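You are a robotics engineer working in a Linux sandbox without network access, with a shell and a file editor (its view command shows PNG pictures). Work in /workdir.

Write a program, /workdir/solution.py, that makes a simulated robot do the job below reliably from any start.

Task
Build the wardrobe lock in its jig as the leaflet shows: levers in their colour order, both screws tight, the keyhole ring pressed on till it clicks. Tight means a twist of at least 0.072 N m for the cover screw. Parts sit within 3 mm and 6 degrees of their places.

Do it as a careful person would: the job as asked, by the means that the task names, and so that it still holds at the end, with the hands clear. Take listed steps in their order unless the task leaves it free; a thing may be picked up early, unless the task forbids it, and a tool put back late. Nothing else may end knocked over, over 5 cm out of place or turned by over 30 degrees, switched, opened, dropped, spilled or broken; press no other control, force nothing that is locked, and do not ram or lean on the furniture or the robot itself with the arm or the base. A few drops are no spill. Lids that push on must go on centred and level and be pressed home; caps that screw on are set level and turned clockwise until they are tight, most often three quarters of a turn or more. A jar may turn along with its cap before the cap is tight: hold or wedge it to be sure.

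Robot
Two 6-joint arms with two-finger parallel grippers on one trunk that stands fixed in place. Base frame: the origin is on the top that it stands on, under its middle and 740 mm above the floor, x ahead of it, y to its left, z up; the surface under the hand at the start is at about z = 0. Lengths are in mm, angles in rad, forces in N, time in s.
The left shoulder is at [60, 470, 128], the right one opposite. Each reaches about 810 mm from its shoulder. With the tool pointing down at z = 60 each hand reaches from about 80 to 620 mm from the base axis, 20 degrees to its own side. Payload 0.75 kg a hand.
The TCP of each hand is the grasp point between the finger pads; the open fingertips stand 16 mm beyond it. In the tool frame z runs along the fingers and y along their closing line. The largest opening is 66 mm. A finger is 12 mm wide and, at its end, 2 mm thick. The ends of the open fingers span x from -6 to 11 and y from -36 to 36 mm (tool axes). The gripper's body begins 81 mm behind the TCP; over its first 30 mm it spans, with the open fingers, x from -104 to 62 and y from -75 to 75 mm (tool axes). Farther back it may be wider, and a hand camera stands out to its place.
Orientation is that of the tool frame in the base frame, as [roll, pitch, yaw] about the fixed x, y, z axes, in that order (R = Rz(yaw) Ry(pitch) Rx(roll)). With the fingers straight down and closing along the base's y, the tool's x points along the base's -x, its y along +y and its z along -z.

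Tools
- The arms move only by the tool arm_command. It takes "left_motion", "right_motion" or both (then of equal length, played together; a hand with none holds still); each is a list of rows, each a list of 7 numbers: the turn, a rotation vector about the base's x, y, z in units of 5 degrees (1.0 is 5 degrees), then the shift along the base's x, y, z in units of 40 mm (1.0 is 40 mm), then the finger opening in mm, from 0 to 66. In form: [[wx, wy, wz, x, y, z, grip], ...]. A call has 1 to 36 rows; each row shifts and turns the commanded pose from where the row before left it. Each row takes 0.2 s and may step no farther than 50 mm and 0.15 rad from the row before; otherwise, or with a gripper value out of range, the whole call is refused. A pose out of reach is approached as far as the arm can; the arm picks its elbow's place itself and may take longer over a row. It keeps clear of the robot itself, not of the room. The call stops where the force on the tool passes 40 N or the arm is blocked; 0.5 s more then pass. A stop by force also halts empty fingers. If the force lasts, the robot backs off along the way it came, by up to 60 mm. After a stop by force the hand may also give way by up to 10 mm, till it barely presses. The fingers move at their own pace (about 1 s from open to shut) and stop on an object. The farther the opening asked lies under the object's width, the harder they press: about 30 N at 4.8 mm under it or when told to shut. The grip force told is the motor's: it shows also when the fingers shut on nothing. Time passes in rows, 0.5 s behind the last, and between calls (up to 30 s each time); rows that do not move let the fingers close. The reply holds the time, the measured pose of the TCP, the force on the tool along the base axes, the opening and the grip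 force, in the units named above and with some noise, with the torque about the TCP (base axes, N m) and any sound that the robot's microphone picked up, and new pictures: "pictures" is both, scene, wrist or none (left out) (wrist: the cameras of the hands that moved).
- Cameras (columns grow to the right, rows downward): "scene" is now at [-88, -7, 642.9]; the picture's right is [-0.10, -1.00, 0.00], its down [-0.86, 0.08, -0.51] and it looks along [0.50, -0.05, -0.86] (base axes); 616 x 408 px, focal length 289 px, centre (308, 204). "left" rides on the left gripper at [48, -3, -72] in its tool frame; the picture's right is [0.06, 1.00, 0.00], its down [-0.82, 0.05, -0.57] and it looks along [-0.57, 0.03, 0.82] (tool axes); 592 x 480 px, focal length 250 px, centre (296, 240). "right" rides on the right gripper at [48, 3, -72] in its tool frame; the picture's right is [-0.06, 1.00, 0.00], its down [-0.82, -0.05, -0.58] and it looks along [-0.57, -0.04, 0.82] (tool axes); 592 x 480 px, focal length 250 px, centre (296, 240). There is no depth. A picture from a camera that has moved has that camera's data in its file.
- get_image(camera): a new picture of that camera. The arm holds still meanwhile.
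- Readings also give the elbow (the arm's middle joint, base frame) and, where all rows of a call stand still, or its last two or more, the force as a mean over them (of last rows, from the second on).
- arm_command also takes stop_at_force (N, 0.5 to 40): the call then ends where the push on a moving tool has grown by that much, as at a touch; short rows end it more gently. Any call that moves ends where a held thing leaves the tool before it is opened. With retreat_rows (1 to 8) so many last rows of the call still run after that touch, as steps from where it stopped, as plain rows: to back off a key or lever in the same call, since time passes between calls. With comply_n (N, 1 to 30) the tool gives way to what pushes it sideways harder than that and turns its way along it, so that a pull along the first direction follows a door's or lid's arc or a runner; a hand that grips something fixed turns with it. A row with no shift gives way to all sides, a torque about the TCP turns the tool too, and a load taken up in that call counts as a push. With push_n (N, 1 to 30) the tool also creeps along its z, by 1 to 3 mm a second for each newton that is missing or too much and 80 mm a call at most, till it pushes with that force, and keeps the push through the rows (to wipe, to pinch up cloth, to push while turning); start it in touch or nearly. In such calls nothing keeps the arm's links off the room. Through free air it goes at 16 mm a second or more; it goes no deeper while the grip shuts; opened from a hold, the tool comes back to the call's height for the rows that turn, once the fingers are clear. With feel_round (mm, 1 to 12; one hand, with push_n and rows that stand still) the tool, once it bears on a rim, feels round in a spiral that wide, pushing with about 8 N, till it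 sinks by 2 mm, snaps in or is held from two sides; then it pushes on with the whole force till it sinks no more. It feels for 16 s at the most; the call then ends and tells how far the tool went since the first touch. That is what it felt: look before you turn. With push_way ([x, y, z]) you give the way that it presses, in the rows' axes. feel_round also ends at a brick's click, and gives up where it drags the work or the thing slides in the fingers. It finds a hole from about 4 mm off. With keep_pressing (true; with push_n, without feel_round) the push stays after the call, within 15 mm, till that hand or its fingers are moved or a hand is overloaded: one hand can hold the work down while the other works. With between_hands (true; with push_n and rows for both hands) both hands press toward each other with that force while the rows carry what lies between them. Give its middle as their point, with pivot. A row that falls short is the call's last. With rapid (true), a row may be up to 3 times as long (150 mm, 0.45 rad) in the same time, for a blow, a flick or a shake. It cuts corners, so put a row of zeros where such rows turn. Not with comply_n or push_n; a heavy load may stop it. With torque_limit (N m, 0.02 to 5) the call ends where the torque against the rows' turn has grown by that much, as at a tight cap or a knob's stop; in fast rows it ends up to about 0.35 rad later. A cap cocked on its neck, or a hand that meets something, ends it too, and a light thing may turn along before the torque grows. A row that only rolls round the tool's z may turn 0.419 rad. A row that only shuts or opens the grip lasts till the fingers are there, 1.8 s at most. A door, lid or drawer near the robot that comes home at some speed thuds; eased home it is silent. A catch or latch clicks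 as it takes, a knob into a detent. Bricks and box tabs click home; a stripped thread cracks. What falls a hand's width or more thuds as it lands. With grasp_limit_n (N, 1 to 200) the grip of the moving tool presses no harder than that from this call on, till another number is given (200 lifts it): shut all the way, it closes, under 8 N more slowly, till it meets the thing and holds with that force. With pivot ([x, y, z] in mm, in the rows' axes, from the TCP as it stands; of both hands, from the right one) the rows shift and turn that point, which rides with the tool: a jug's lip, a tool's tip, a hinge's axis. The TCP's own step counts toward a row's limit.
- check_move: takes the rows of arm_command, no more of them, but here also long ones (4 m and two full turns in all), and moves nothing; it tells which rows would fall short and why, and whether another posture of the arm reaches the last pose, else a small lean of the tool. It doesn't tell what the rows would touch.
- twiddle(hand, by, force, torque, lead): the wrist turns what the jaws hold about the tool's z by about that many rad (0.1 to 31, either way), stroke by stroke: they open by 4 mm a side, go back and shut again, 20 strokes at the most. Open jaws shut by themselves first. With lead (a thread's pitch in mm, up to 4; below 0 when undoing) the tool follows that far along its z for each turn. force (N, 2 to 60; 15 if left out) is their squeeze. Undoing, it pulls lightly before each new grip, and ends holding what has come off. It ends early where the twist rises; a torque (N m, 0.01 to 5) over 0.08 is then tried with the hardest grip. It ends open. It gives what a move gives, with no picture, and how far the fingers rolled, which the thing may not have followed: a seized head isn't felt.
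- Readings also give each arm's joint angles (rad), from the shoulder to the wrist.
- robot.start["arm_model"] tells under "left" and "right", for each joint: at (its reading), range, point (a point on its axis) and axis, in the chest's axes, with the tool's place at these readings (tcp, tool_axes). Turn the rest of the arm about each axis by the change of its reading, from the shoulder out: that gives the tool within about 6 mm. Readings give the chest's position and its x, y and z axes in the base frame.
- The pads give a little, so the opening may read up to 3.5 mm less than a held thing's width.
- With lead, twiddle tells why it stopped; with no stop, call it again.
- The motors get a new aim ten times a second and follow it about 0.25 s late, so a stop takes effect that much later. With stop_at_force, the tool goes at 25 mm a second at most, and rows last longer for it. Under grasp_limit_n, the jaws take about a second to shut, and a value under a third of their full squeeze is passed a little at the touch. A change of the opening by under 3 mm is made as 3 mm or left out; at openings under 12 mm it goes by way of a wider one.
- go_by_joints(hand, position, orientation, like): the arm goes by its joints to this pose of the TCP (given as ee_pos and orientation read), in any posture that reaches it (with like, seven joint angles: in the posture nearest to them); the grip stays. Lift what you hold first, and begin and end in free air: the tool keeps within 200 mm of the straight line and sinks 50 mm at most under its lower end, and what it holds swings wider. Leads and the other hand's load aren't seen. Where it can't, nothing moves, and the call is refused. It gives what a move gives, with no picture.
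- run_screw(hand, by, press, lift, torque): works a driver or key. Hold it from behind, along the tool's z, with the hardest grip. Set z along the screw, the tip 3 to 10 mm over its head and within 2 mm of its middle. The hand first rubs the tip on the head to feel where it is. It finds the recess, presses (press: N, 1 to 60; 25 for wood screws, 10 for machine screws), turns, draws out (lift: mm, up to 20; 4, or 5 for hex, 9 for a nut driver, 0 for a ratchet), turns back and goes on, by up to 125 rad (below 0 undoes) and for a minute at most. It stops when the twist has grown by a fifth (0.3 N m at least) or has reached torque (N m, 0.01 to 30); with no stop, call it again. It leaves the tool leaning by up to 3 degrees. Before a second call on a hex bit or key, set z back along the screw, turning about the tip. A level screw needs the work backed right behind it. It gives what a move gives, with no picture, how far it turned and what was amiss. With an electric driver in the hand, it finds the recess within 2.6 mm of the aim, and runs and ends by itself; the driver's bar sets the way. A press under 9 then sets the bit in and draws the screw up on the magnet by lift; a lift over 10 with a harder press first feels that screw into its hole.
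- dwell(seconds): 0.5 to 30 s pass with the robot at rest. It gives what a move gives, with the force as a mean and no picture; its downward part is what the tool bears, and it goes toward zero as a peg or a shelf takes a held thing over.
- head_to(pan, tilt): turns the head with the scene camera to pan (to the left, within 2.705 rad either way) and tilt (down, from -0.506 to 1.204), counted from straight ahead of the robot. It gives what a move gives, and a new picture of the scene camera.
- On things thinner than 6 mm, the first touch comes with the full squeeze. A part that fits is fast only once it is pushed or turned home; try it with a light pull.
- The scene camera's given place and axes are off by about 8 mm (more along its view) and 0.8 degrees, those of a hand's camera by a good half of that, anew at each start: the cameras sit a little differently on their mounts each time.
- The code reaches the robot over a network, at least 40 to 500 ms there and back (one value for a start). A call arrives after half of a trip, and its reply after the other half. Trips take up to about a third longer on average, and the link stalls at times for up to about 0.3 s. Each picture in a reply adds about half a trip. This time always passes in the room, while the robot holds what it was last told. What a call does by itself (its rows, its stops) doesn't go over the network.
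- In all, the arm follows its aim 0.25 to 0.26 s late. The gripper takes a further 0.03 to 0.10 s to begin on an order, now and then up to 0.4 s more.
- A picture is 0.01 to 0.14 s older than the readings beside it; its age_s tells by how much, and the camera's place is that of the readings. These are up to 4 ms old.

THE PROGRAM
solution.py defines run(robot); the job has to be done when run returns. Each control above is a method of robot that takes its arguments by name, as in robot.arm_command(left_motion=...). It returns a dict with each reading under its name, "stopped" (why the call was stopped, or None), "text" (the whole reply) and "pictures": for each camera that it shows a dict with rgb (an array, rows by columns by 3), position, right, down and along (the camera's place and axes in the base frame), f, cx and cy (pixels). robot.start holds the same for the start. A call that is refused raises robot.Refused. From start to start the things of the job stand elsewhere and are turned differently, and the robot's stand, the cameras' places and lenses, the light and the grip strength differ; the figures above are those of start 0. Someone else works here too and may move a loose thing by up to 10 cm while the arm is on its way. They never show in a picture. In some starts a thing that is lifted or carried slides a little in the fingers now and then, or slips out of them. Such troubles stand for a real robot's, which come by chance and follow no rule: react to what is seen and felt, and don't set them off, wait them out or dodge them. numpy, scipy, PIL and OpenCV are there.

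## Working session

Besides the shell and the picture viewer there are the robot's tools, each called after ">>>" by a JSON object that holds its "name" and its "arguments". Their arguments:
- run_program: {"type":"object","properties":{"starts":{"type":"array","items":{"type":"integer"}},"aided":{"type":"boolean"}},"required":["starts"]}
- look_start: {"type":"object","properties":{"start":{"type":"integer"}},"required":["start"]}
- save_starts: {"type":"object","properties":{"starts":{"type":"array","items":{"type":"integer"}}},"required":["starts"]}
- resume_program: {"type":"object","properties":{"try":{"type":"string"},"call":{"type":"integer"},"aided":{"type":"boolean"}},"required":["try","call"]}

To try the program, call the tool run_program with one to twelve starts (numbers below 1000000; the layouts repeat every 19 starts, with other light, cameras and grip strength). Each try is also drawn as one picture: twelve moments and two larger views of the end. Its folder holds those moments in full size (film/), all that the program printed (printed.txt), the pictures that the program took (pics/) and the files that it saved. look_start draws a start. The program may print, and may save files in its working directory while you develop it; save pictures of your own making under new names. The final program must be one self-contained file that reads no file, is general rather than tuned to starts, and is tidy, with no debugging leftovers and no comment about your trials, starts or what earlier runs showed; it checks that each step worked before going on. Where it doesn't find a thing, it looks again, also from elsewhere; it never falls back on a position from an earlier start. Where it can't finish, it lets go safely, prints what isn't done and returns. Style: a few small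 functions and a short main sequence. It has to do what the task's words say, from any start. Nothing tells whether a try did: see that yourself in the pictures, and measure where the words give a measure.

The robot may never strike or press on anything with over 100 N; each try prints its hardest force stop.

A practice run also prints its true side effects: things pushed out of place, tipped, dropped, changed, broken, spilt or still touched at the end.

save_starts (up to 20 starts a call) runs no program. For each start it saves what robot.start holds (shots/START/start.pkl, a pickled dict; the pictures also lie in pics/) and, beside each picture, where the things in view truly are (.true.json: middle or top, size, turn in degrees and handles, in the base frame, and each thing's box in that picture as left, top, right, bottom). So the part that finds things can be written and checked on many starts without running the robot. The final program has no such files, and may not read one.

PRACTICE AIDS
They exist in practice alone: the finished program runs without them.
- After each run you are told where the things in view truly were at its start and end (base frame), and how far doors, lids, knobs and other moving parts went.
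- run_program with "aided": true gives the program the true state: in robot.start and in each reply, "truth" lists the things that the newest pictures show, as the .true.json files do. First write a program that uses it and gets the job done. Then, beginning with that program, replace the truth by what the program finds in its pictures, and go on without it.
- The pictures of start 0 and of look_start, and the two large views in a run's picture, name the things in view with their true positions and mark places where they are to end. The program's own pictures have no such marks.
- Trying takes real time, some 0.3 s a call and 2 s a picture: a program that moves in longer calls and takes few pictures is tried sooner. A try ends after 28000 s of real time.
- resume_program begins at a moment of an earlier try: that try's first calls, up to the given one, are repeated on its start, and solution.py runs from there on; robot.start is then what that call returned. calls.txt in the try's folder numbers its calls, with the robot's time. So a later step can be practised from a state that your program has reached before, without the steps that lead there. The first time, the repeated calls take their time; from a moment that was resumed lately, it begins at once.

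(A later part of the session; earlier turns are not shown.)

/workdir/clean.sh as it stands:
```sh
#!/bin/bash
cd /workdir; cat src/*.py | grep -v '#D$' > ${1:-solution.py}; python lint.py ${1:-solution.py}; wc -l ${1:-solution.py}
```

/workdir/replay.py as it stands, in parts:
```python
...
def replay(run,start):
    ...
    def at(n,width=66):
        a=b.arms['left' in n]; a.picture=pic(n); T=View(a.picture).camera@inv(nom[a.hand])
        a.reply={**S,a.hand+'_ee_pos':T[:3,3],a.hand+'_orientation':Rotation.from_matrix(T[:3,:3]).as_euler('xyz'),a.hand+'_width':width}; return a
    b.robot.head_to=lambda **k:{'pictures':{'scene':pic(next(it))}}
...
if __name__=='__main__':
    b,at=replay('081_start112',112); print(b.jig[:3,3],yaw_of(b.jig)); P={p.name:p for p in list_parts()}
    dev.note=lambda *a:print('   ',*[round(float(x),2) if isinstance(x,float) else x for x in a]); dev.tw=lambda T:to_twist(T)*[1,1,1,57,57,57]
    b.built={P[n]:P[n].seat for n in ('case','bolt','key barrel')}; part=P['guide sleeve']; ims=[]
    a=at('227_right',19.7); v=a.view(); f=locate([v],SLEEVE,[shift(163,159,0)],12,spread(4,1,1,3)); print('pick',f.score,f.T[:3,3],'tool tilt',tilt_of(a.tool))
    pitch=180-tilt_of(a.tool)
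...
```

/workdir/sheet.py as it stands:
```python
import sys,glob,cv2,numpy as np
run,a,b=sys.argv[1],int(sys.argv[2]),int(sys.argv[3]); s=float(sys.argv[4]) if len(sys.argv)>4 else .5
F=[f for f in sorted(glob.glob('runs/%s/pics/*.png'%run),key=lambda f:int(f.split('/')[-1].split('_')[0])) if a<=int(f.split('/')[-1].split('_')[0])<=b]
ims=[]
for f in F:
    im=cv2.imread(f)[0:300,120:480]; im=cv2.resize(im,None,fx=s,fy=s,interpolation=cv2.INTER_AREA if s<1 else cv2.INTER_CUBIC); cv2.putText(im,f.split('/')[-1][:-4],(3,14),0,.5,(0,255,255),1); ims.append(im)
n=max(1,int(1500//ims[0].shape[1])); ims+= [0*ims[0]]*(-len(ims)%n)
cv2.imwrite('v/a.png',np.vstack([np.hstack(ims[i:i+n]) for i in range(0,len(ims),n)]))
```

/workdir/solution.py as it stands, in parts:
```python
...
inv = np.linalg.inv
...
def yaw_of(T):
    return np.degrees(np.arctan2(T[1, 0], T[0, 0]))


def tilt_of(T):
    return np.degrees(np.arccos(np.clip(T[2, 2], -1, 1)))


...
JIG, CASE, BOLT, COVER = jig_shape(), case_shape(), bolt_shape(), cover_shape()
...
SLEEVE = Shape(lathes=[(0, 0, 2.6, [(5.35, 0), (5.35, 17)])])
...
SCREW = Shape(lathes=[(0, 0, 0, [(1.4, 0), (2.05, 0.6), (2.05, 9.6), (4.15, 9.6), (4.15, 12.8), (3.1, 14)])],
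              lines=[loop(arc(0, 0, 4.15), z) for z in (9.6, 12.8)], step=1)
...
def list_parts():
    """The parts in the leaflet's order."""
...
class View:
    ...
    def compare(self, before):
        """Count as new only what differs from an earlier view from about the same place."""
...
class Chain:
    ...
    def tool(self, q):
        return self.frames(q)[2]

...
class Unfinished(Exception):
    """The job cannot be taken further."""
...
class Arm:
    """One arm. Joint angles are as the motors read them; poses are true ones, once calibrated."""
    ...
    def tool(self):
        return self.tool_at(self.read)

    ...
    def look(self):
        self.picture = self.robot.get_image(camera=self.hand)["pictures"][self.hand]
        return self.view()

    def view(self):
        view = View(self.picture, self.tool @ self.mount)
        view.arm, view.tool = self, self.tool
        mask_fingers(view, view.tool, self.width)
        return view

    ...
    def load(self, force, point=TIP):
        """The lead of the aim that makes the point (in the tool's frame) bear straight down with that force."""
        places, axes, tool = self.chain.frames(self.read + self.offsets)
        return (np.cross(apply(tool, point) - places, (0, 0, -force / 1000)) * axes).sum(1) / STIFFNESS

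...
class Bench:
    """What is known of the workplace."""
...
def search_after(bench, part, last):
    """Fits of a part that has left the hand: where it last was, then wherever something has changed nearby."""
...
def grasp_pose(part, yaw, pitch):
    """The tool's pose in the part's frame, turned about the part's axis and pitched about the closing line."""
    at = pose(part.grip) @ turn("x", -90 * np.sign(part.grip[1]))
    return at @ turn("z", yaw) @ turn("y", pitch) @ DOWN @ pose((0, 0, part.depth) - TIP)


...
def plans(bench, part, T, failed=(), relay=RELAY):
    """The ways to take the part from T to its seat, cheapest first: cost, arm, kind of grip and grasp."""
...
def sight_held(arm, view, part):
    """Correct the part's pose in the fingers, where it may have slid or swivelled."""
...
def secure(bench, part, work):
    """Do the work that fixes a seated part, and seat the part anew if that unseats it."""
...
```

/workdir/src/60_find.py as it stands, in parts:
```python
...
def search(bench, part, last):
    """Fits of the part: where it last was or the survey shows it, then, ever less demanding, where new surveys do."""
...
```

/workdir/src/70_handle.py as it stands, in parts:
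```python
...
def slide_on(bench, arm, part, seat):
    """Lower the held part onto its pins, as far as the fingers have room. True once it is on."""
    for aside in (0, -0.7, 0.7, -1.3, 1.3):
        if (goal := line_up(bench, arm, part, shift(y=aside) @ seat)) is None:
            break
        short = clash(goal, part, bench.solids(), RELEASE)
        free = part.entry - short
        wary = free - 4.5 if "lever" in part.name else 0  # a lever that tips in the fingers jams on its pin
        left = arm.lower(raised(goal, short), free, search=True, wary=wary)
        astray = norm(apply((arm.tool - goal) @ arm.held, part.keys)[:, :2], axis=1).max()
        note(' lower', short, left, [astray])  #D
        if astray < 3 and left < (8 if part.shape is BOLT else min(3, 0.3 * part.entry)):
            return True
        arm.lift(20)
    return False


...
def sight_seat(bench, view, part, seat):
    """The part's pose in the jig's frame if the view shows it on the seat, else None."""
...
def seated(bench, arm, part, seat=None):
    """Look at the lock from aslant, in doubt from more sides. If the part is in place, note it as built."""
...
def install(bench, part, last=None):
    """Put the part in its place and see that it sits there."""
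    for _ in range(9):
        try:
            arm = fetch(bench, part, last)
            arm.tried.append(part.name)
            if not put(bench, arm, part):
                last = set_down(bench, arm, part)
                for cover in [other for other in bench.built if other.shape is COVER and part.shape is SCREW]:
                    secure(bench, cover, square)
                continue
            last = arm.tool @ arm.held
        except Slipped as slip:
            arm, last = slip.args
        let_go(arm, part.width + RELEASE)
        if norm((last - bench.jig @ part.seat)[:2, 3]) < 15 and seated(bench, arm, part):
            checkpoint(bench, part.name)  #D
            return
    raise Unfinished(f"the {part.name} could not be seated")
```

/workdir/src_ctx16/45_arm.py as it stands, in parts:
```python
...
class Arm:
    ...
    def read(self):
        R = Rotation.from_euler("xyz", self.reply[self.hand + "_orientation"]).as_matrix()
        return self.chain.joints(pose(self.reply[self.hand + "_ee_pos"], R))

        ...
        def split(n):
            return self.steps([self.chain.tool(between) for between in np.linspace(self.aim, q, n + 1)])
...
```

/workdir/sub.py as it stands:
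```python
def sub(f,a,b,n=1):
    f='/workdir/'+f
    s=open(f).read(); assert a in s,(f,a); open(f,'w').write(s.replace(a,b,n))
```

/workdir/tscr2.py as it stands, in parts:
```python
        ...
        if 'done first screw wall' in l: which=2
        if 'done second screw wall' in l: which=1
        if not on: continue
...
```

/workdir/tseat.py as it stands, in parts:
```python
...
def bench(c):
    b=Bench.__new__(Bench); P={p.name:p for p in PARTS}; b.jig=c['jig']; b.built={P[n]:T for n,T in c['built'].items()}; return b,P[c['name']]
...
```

View /workdir/v/a.png

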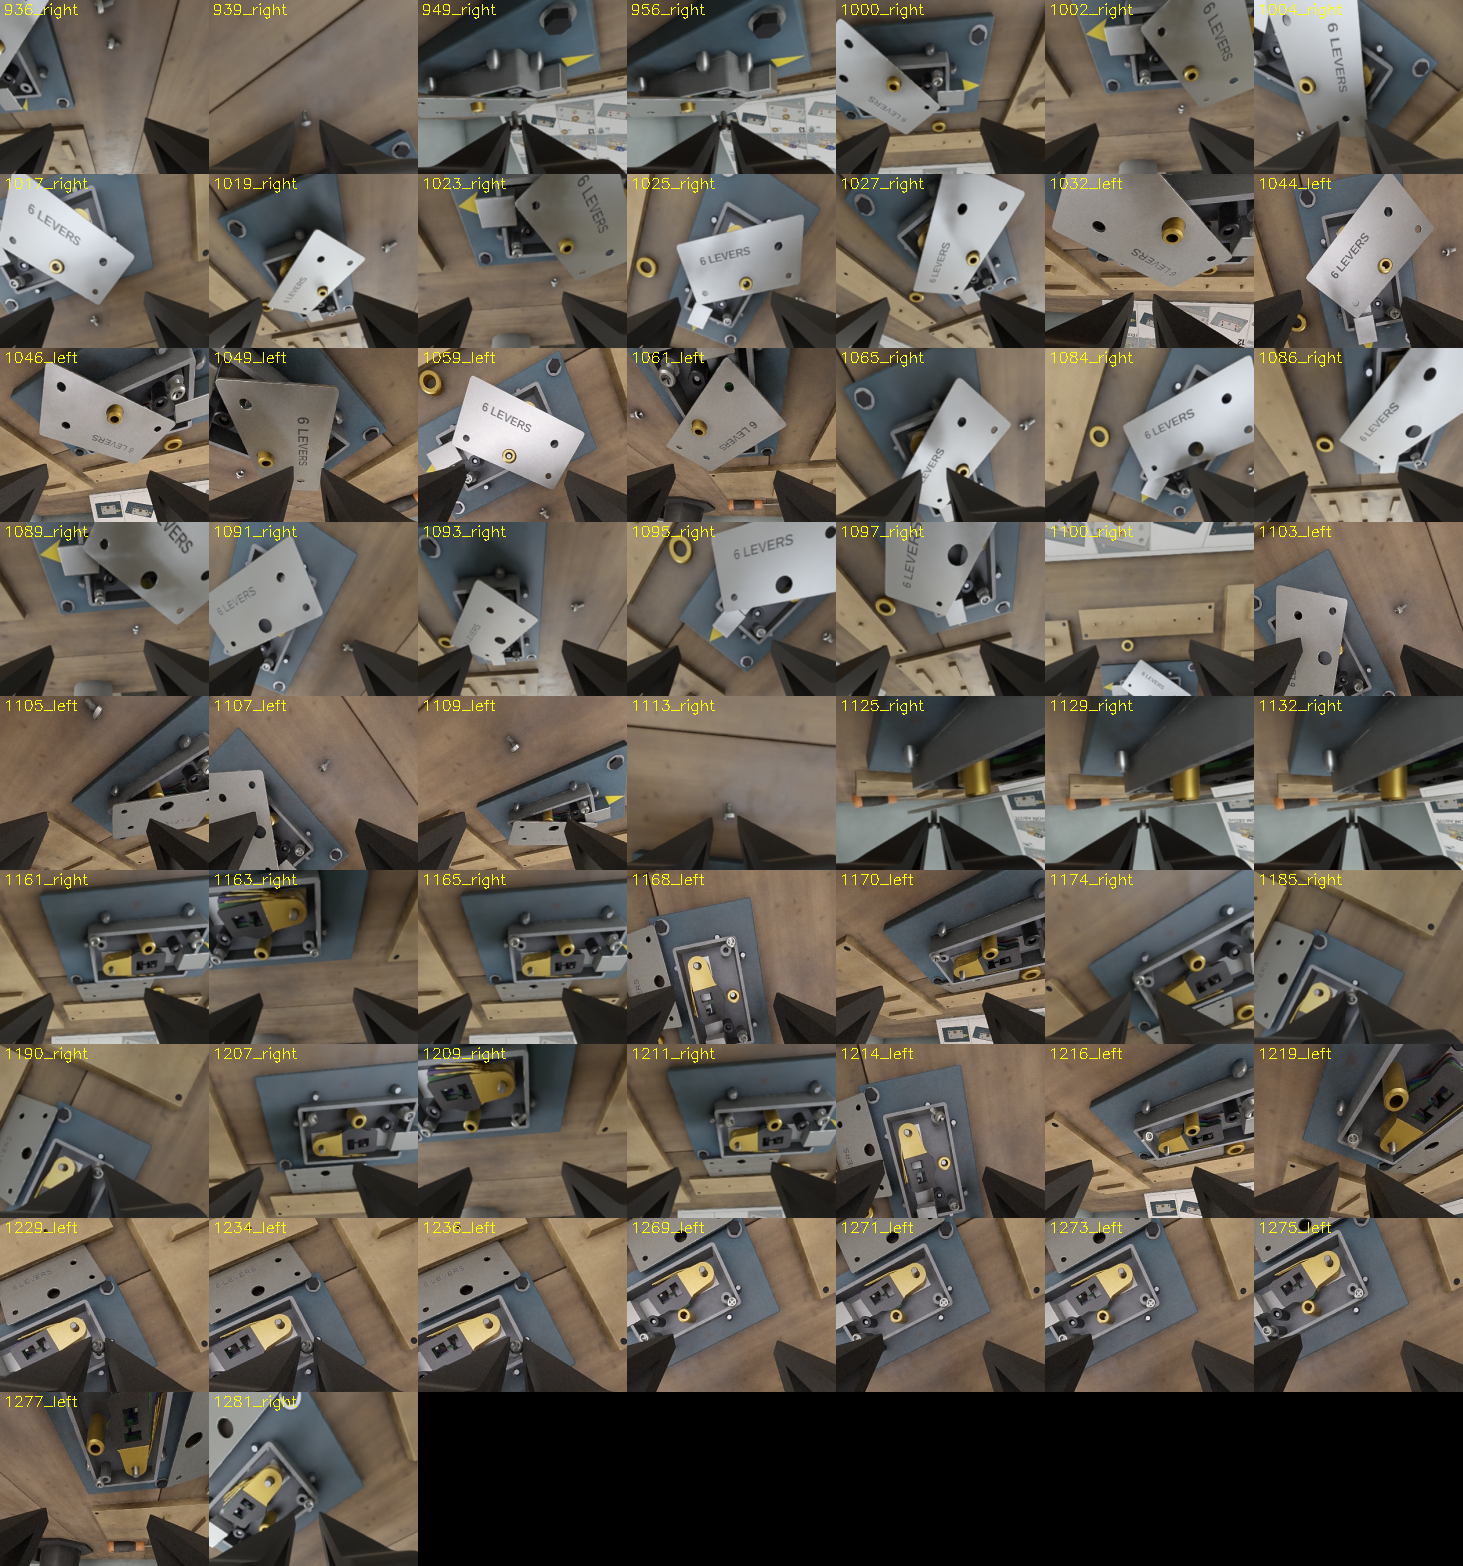

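View /workdir/v/b.png

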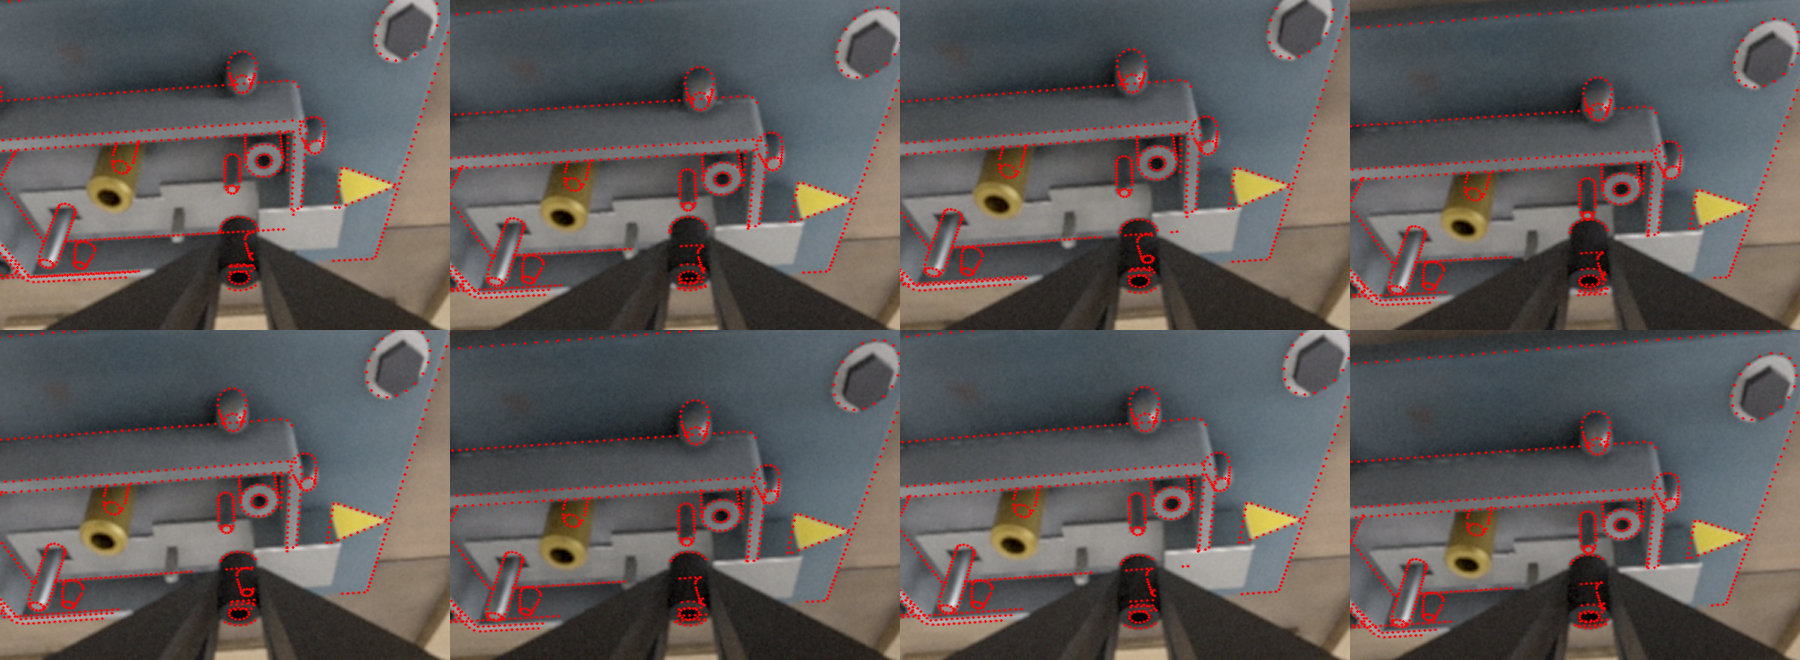

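```bash
cd /workdir && python sheet.py 081_start111 640 925 0.55; python - <<'EOF'
import glob,re
n=0
for f in sorted(glob.glob('runs/0[5-7]*/notes.txt')):
    T=open(f).read()
    for a,b in (('bolt','key barrel'),('key barrel','guide sleeve')):
        m=re.search('done %s wall(.*?)(done %s|\\Z)'%(a,b),T,re.S)
        if not m: continue
        L=[re.sub(' +',' ',l) for l in m.group(1).split('\n')]; n+=1
        if sum(' lower ' in l for l in L)>1: print(f[5:-10],b,' | '.join(' '.join(l.split()[1:4])[:18] for l in L if re.search(' (lower|seated|relay) ',l)))
print(n)
EOF
```

```text
050_start1 guide sleeve lower 7.34 3.59 | lower 9.52 1.79 | seated 0.89 off
069_start29 guide sleeve lower 3.87 0.50 | seated 0.45 off | seated 0.51 off | lower 2.92 0.59 | seated 0.89 off
076_start55 guide sleeve lower 6.62 4.38 | lower 7.93 -0.81 | seated 0.69 off
115
```

View /workdir/v/a.png

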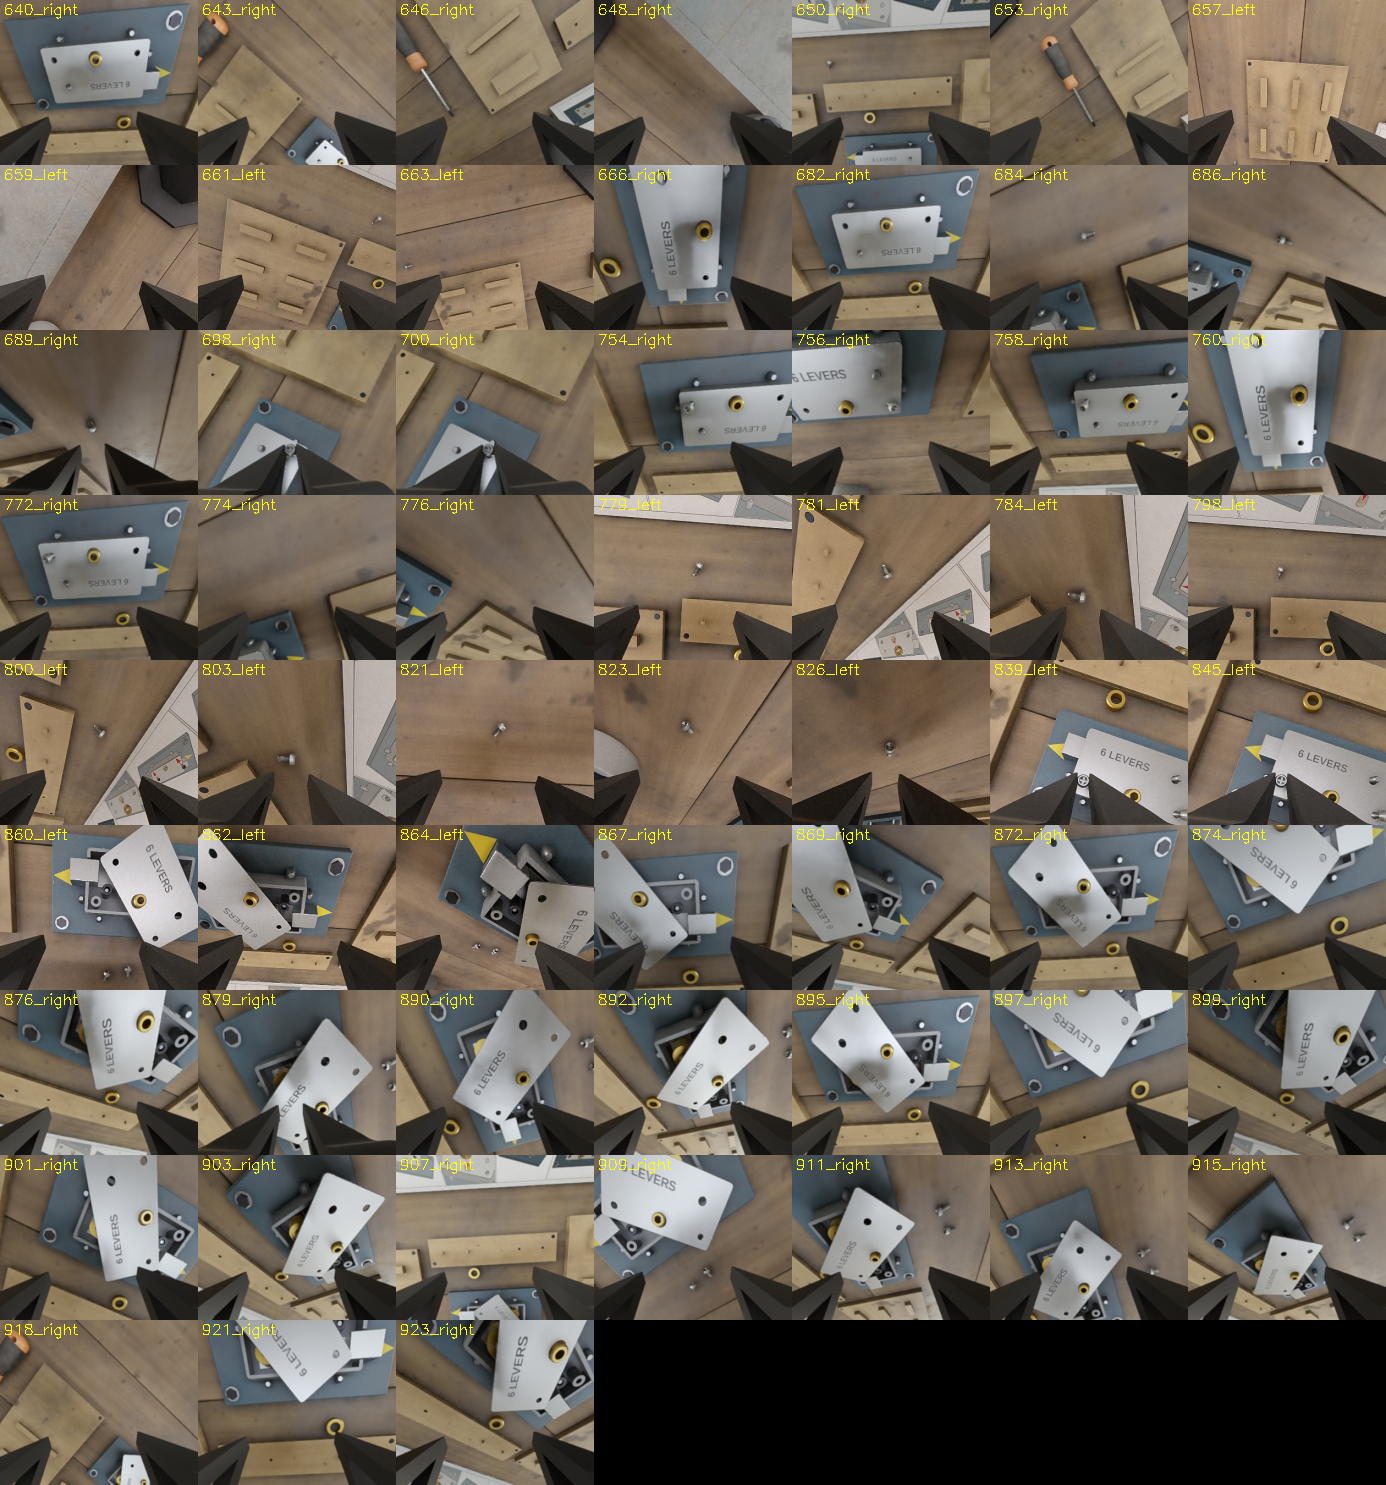

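```bash
cd /workdir && cat > /tmp/e.py <<'EOF'
from sub import sub
sub('src/70_handle.py', '''    for aside in (0, -0.7, 0.7, -1.3, 1.3):
''', '''    tries = 2 if part.shape is SLEEVE else 5  # the sleeve tips unseen in the fingers, so it soon needs a new grip
    for aside in (0, -0.7, 0.7, -1.3, 1.3)[:tries]:
''')
sub('src/70_handle.py', '''    """Put the part in its place and see that it sits there."""
''', '''    """Put the part in its place and see that it sits there. A screw that misses its hole may move the cover."""
    covers = [other for other in bench.built if other.shape is COVER and part.shape is SCREW]
''')
sub('src/70_handle.py', '''                for cover in [other for other in bench.built if other.shape is COVER and part.shape is SCREW]:
''', '''                for cover in covers:
''')
sub('src/70_handle.py', '''            return
    raise Unfinished(f"the {part.name} could not be seated")
''', '''            return
        without_part = bench.lock_views
        for cover in covers:
            if not seated(bench, arm, cover):
                secure(bench, cover, square)
        bench.lock_views = without_part
    raise Unfinished(f"the {part.name} could not be seated")
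''')
EOF
PYTHONPATH=. python /tmp/e.py; ./clean.sh; diff v/solution_081.py solution.py
cat > t.py <<'EOF'
from replay import *
import itertools
b,at=replay('081_start111',111); parts=list_parts(); P={p.name:p for p in parts}; cover=P['cover']
b.built={p:p.seat for p in parts[:10]}
V_=lambda n:at(n).view()
for n in ('772_right','872_right','895_right'): print(n,'cover seated:',sight_seat(b,V_(n),cover,cover.seat) is not None)
b.lock_views=[V_('772_right')]; cyc=itertools.cycle(['890_right','892_right']); b.view_from=lambda arm,T:V_(next(cyc))
def again(before):
    v=V_('895_right'); v.compare(before); return v
b.view_again=again
for f in search_after(b,cover,b.jig@cover.seat):
    print('fit',round(f.belief,2),f.T[:3,3],round(yaw_of(f.T)),round(tilt_of(f.T)))
    if f.belief>cover.plain: print('plan cost',plans(b,cover,f.T)[0][0]); break
# control flow of install
b.built[cover]=cover.seat; log=[]; arm=b.arms[0]; s=P['second screw']; ans=iter([False,True,False,False,True])
def fetch_(*a): arm.held=inv(arm.tool)@b.jig@s.seat; return arm
dev.fetch=fetch_; dev.put=lambda *a:True; dev.let_go=lambda *a:None; dev.checkpoint=lambda *a:None
dev.seated=lambda b,a,p:(log.append(p.name),next(ans))[1]; dev.square=lambda *a:(log.append('square'),True)[1]
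install(b,s); print(log)
EOF
cat > t2.py <<'EOF'
from replay import *
b,at=replay('081_start112',112); vs=[]
for n in ('167_right','169_right','171_right','174_right','176_right','180_left','183_left','185_left','187_left','219_right'):
    a=at(n); vs.append((a.hand,a.picture,a.reply[a.hand+'_ee_pos'],a.reply[a.hand+'_orientation']))
part=list_parts()[3]; a=at('227_right',19.7)
held=inv(min((grasp_pose(part,0,s*20) for s in (1,-1)),key=lambda g:abs(g[2,0]-a.tool[2,0])))
pickle.dump(dict(jig=b.jig,leaflets=b.leaflets,arms=[(a.offsets,a.mount) for a in b.arms],vs=vs,held=held),open('v/r112.pkl','wb'))
F=sorted(int(f.split('/')[-1].split('_')[0]) for f in glob.glob('runs/081_start112/pics/*.png'))[4:]
C=[l for l in open('runs/081_start112/calls.txt') if 'get_image' in l]; print(len(F),len(C),C[F.index(236)])
EOF
python t2.py & time python t.py; wait
```

```text
2158 solution.py
1748c1748,1749
<     for aside in (0, -0.7, 0.7, -1.3, 1.3):
---
>     tries = 2 if part.shape is SLEEVE else 5  # the sleeve tips unseen in the fingers, so it soon needs a new grip
>     for aside in (0, -0.7, 0.7, -1.3, 1.3)[:tries]:
1859c1860,1861
<     """Put the part in its place and see that it sits there."""
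---
>     """Put the part in its place and see that it sits there. A screw that misses its hole may move the cover."""
>     covers = [other for other in bench.built if other.shape is COVER and part.shape is SCREW]
1866c1868
<                 for cover in [other for other in bench.built if other.shape is COVER and part.shape is SCREW]:
---
>                 for cover in covers:
1874a1877,1881
>         without_part = bench.lock_views
>         for cover in covers:
>             if not seated(bench, arm, cover):
>                 secure(bench, cover, square)
>         bench.lock_views = without_part
180 180 197 552.0 s get_image

772_right cover seated: True
872_right cover seated: False
895_right cover seated: False
fit 0.4 [304.41 -79.84  31.66] -90 0
fit 0.0 [310.37 -79.53  25.  ] 0 0
fit 0.81 [298.58 -91.57  37.97] -143 9
plan cost 3.408941192321585
['second screw', 'cover', 'second screw', 'cover', 'square', 'second screw']
real	0m14.985s
user	0m22.012s
sys	0m0.624s
```

```bash
cd /workdir && cp solution.py v/solution_final.py && cat >> solution.py <<'EOF'


def run(robot):
    import pickle, time
    global fetch
    t0 = time.time()
    R = pickle.load(open('/workdir/v/r112.pkl', 'rb')); S = pickle.load(open('/workdir/shots/112/start.pkl', 'rb'))
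    b = Bench(SimpleNamespace(start=S)); b.robot, b.jig, b.leaflets = robot, R['jig'], R['leaflets']
    for a, x in zip(b.arms, R['arms']): a.offsets, a.mount = x
    for hand, picture, p, o in R['vs']:
        a = b.arms[hand == 'left']; a.picture = picture; a.reply = {**S, hand + '_ee_pos': p, hand + '_orientation': o}; b.views.append(a.view())
    b.lock_views = [b.views.pop()]
    for a in b.arms: a.robot, a.reply = robot, robot.start; a.aim = a.read
    parts = list_parts(); b.built = {p: p.seat for p in parts[:3]}; arm = b.arms[0]; arm.held = R['held']; arm.opening = 2.7
    real = fetch
    def first(*a):
        global fetch
        fetch = real; return arm
    fetch = first
    def spy(name, f):
        def g(*a, **k):
            assert time.time() - t0 < 600, 'test time limit'
            r = f(*a, **k)
            if name != 'send': print(name, r if np.ndim(r) == 0 else (np.round(r[:3, 3]), round(tilt_of(r))))
            return r
        return g
    for n in ('put', 'set_down', 'seated', 'find', 'take'): globals()[n] = spy(n, globals()[n])
    Arm.lower, Arm.send = spy('lower', Arm.lower), spy('send', Arm.send)
    install(b, parts[3]); print('sleeve in')
EOF
python -c "import runpy; runpy.run_path('solution.py')"
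```

```text
(no output)
```

>>> {"name": "resume_program", "arguments": {"try": "081_start112", "call": 196}}

```text
start 112: the program ran to its end; ended at 584 s after 17 calls; force stops 0; side effects: none; picture: runs/083_start112/film.png
truly, at the start (base frame, mm): lock case middle [152.0, -184.0, 21.0], turned -35.0 degrees; lock bolt middle [313.0, -339.0, 31.0], turned -90.0 degrees; guide sleeve middle [163.0, 159.0, 9.0], turned 0.0 degrees; key barrel middle [367.0, -115.0, 23.0], turned 102.0 degrees; red lock lever middle [351.0, 158.0, 23.0], turned -90.0 degrees; white lock lever middle [232.0, 58.0, 23.0], turned -90.0 degrees; blue lock lever middle [290.0, 158.0, 23.0], turned -90.0 degrees; purple lock lever middle [334.0, 74.0, 18.0], turned -96.0 degrees; green lock lever middle [230.0, 158.0, 23.0], turned -90.0 degrees; black lock lever middle [276.0, 71.0, 18.0], turned -92.0 degrees; lock cover middle [380.0, -341.0, 23.0], turned -91.0 degrees; keyhole ring middle [54.0, -306.0, 4.0], turned 72.0 degrees; lock leaflet middle [573.0, -136.0, 133.0], turned -89.0 degrees; new spring middle [243.0, 410.0, 20.0], turned -90.0 degrees; cross screwdriver middle [284.0, -487.0, 15.0], turned 32.0 degrees
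truly, at the end (base frame, mm): lock case middle [253.0, -130.0, 27.0], turned -90.0 degrees; lock bolt middle [263.0, -119.0, 24.0], turned -91.0 degrees; guide sleeve middle [247.0, -99.0, 24.0], turned 113.0 degrees; key barrel middle [236.0, -130.0, 29.0], turned 56.0 degrees; red lock lever middle [351.0, 158.0, 23.0], turned -90.0 degrees; white lock lever middle [232.0, 58.0, 23.0], turned -90.0 degrees; blue lock lever middle [290.0, 158.0, 23.0], turned -90.0 degrees; purple lock lever middle [334.0, 74.0, 18.0], turned -96.0 degrees; green lock lever middle [230.0, 158.0, 23.0], turned -90.0 degrees; black lock lever middle [276.0, 71.0, 18.0], turned -92.0 degrees; lock cover middle [380.0, -341.0, 23.0], turned -91.0 degrees; cover screw middle [204.0, -16.0, 4.0], turned 103.0 degrees; keyhole ring middle [54.0, -306.0, 4.0], turned 72.0 degrees; bridge plate middle [283.0, 590.0, 92.0], turned -90.0 degrees; latch tongue middle [293.0, 590.0, 87.0], turned -90.0 degrees; new spring middle [243.0, 410.0, 20.0], turned -90.0 degrees
lower 0.07486431207729538
put True
seated True
sleeve in
```

```bash
cd /workdir && ./clean.sh && cmp solution.py v/solution_final.py && echo restored
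```

```text
2158 solution.py
restored
```

```bash
cd /workdir && python - <<'EOF'
import glob
F=sorted(int(f.split('/')[-1].split('_')[0]) for f in glob.glob('runs/081_start112/pics/*.png'))[4:]
C=[l for l in open('runs/081_start112/calls.txt') if 'get_image' in l]; print(C[F.index(266)])
s=open('runs/083_start112/solution.py').read()
s=s.replace("    install(b, parts[3]); print('sleeve in')","""    real_put = put
    def missed(*a):
        globals()['put'] = real_put; sight_held(arm, arm.look(), parts[3]); return False
    globals()['put'] = missed
    install(b, parts[3]); print('sleeve in')""")
open('solution.py','w').write(s)
import runpy; runpy.run_path('solution.py')
EOF
```

```text
226 612.2 s get_image
```

>>> {"name": "resume_program", "arguments": {"try": "081_start112", "call": 225}}

```text
start 112: the program ran to its end; ended at 696 s after 39 calls; force stops 0; side effects: none; picture: runs/084_start112/film.png
truly, at the start (base frame, mm): lock case middle [152.0, -184.0, 21.0], turned -35.0 degrees; lock bolt middle [313.0, -339.0, 31.0], turned -90.0 degrees; guide sleeve middle [163.0, 159.0, 9.0], turned 0.0 degrees; key barrel middle [367.0, -115.0, 23.0], turned 102.0 degrees; red lock lever middle [351.0, 158.0, 23.0], turned -90.0 degrees; white lock lever middle [232.0, 58.0, 23.0], turned -90.0 degrees; blue lock lever middle [290.0, 158.0, 23.0], turned -90.0 degrees; purple lock lever middle [334.0, 74.0, 18.0], turned -96.0 degrees; green lock lever middle [230.0, 158.0, 23.0], turned -90.0 degrees; black lock lever middle [276.0, 71.0, 18.0], turned -92.0 degrees; lock cover middle [380.0, -341.0, 23.0], turned -91.0 degrees; keyhole ring middle [54.0, -306.0, 4.0], turned 72.0 degrees; lock leaflet middle [573.0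, -136.0, 133.0], turned -89.0 degrees; new spring middle [243.0, 410.0, 20.0], turned -90.0 degrees; cross screwdriver middle [284.0, -487.0, 15.0], turned 32.0 degrees
truly, at the end (base frame, mm): lock case middle [253.0, -129.0, 27.0], turned -90.0 degrees; lock bolt middle [263.0, -118.0, 24.0], turned -91.0 degrees; guide sleeve middle [247.0, -98.0, 24.0], turned -99.0 degrees; key barrel middle [236.0, -130.0, 29.0], turned 56.0 degrees; red lock lever middle [351.0, 158.0, 23.0], turned -90.0 degrees; white lock lever middle [232.0, 58.0, 23.0], turned -90.0 degrees; blue lock lever middle [290.0, 158.0, 23.0], turned -90.0 degrees; purple lock lever middle [334.0, 74.0, 18.0], turned -96.0 degrees; green lock lever middle [230.0, 158.0, 23.0], turned -90.0 degrees; black lock lever middle [276.0, 71.0, 18.0], turned -92.0 degrees; lock cover middle [380.0, -341.0, 23.0], turned -91.0 degrees; cover screw middle [204.0, -16.0, 4.0], turned 103.0 degrees; cover screw middle [444.0, -29.0, 4.0], turned -3.0 degrees; keyhole ring middle [54.0, -306.0, 4.0], turned 72.0 degrees; bridge plate middle [283.0, 590.0, 92.0], turned -90.0 degrees; latch tongue middle [293.0, 590.0, 87.0], turned -90.0 degrees
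lower -0.28412939141896487
set_down (array([140., -40.,   0.]), 0)
find (array([138., -38.,   1.]), 0)
lower -0.08037657518108432
take True
lower -0.33044027732697145
put True
seated True
sleeve in
```

```bash
cd /workdir && ./clean.sh && cmp solution.py v/solution_final.py && echo restored; python -c "import runpy; print(callable(runpy.run_path('solution.py')['run']))"; grep -nE "note\(|checkpoint|LOG|[^_]open\(|pickle|truth|/workdir" solution.py | head
```

```text
2158 solution.py
restored
True
```

```bash
cd /workdir && python - <<'EOF'
import glob,cv2,numpy as np
ims=[]
for r in ('080_start105','080_start106','080_start108','080_start109','081_start110'):
    f=sorted(glob.glob('runs/%s/pics/*.png'%r),key=lambda f:int(f.split('/')[-1].split('_')[0]))[-1]
    im=cv2.resize(cv2.imread(f)[30:240,160:440],None,fx=1.7,fy=1.7,interpolation=cv2.INTER_CUBIC); cv2.putText(im,r[4:],(4,18),0,.6,(0,255,255),2); ims.append(im)
ims.append(0*ims[0]); cv2.imwrite('v/a.png',np.vstack([np.hstack(ims[:3]),np.hstack(ims[3:])]))
EOF
cmp solution.py v/solution_final.py && tail -42 solution.py
```

```text
    """Do the work that fixes a seated part, and seat the part anew if that unseats it."""
    for _ in range(3):
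        if work(bench, part):
            return
        install(bench, part, bench.jig @ part.seat)
    raise Unfinished(f"the {part.name} does not stay in place")


def build(bench, parts):
    *works, cover, first, second, ring = parts
    bench.clear()
    calibrate(bench)
    survey(bench)
    for part in (*works, cover):
        install(bench, part)
    survey(bench)
    for screw in (first, second):
        secure(bench, cover, square)
        install(bench, screw)
    for screw in (first, second):
        secure(bench, screw, run_down)
    secure(bench, cover, tighten)
    for arm in bench.arms:
        arm.clicked = False
    install(bench, ring)
    secure(bench, ring, press_home)


def run(robot):
    bench, parts = Bench(robot), list_parts()
    try:
        build(bench, parts)
        print("Done: the lock is built, both screws are tight and the keyhole ring has clicked.")
    except (Unfinished, robot.Refused) as problem:
        missing = [part.name for part in parts if part not in bench.built]
        print(f"Not done: {problem}. Parts that are not in the lock: {', '.join(missing) or 'none'}.")
        for arm in bench.arms:
            if arm.held is not None:
                arm.held = None
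                arm.lower(shift(z=TIP[2] + 3))
                let_go(arm, arm.width + APPROACH)
    bench.clear()
```

View /workdir/v/a.png

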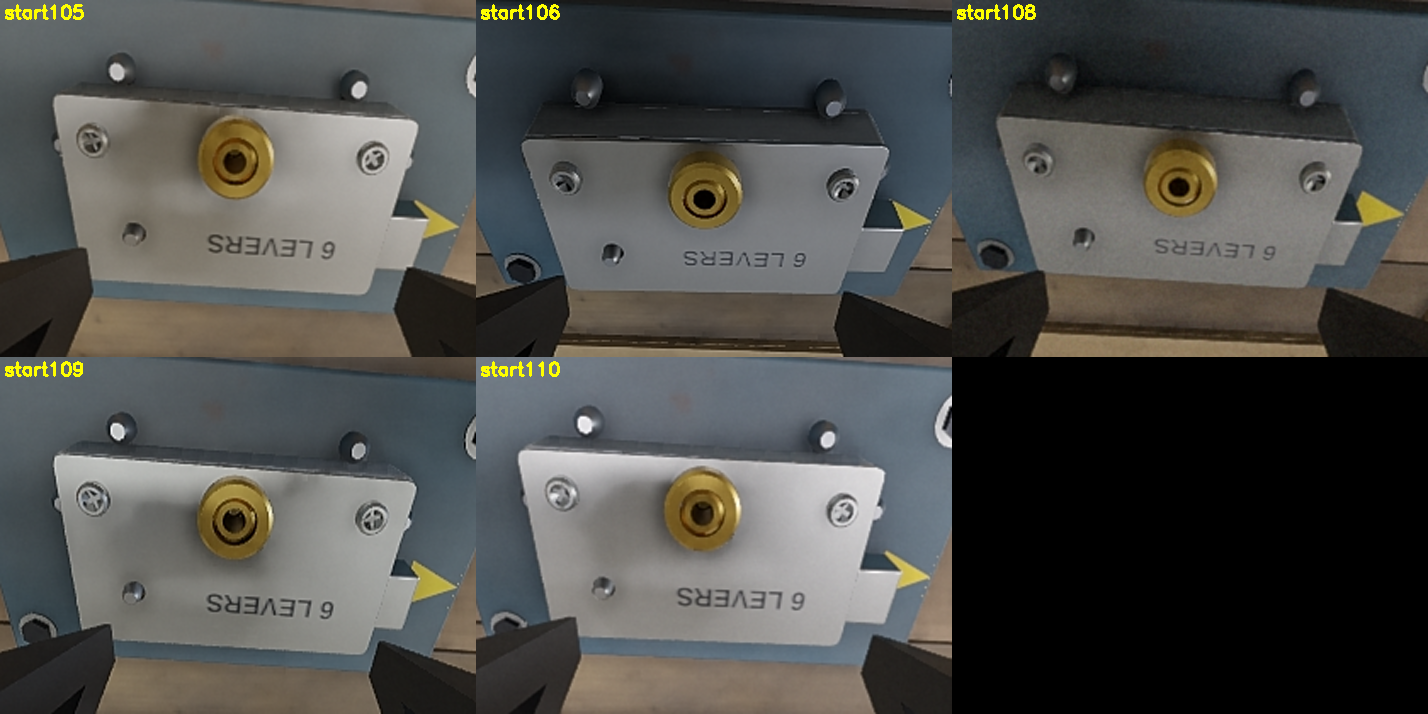

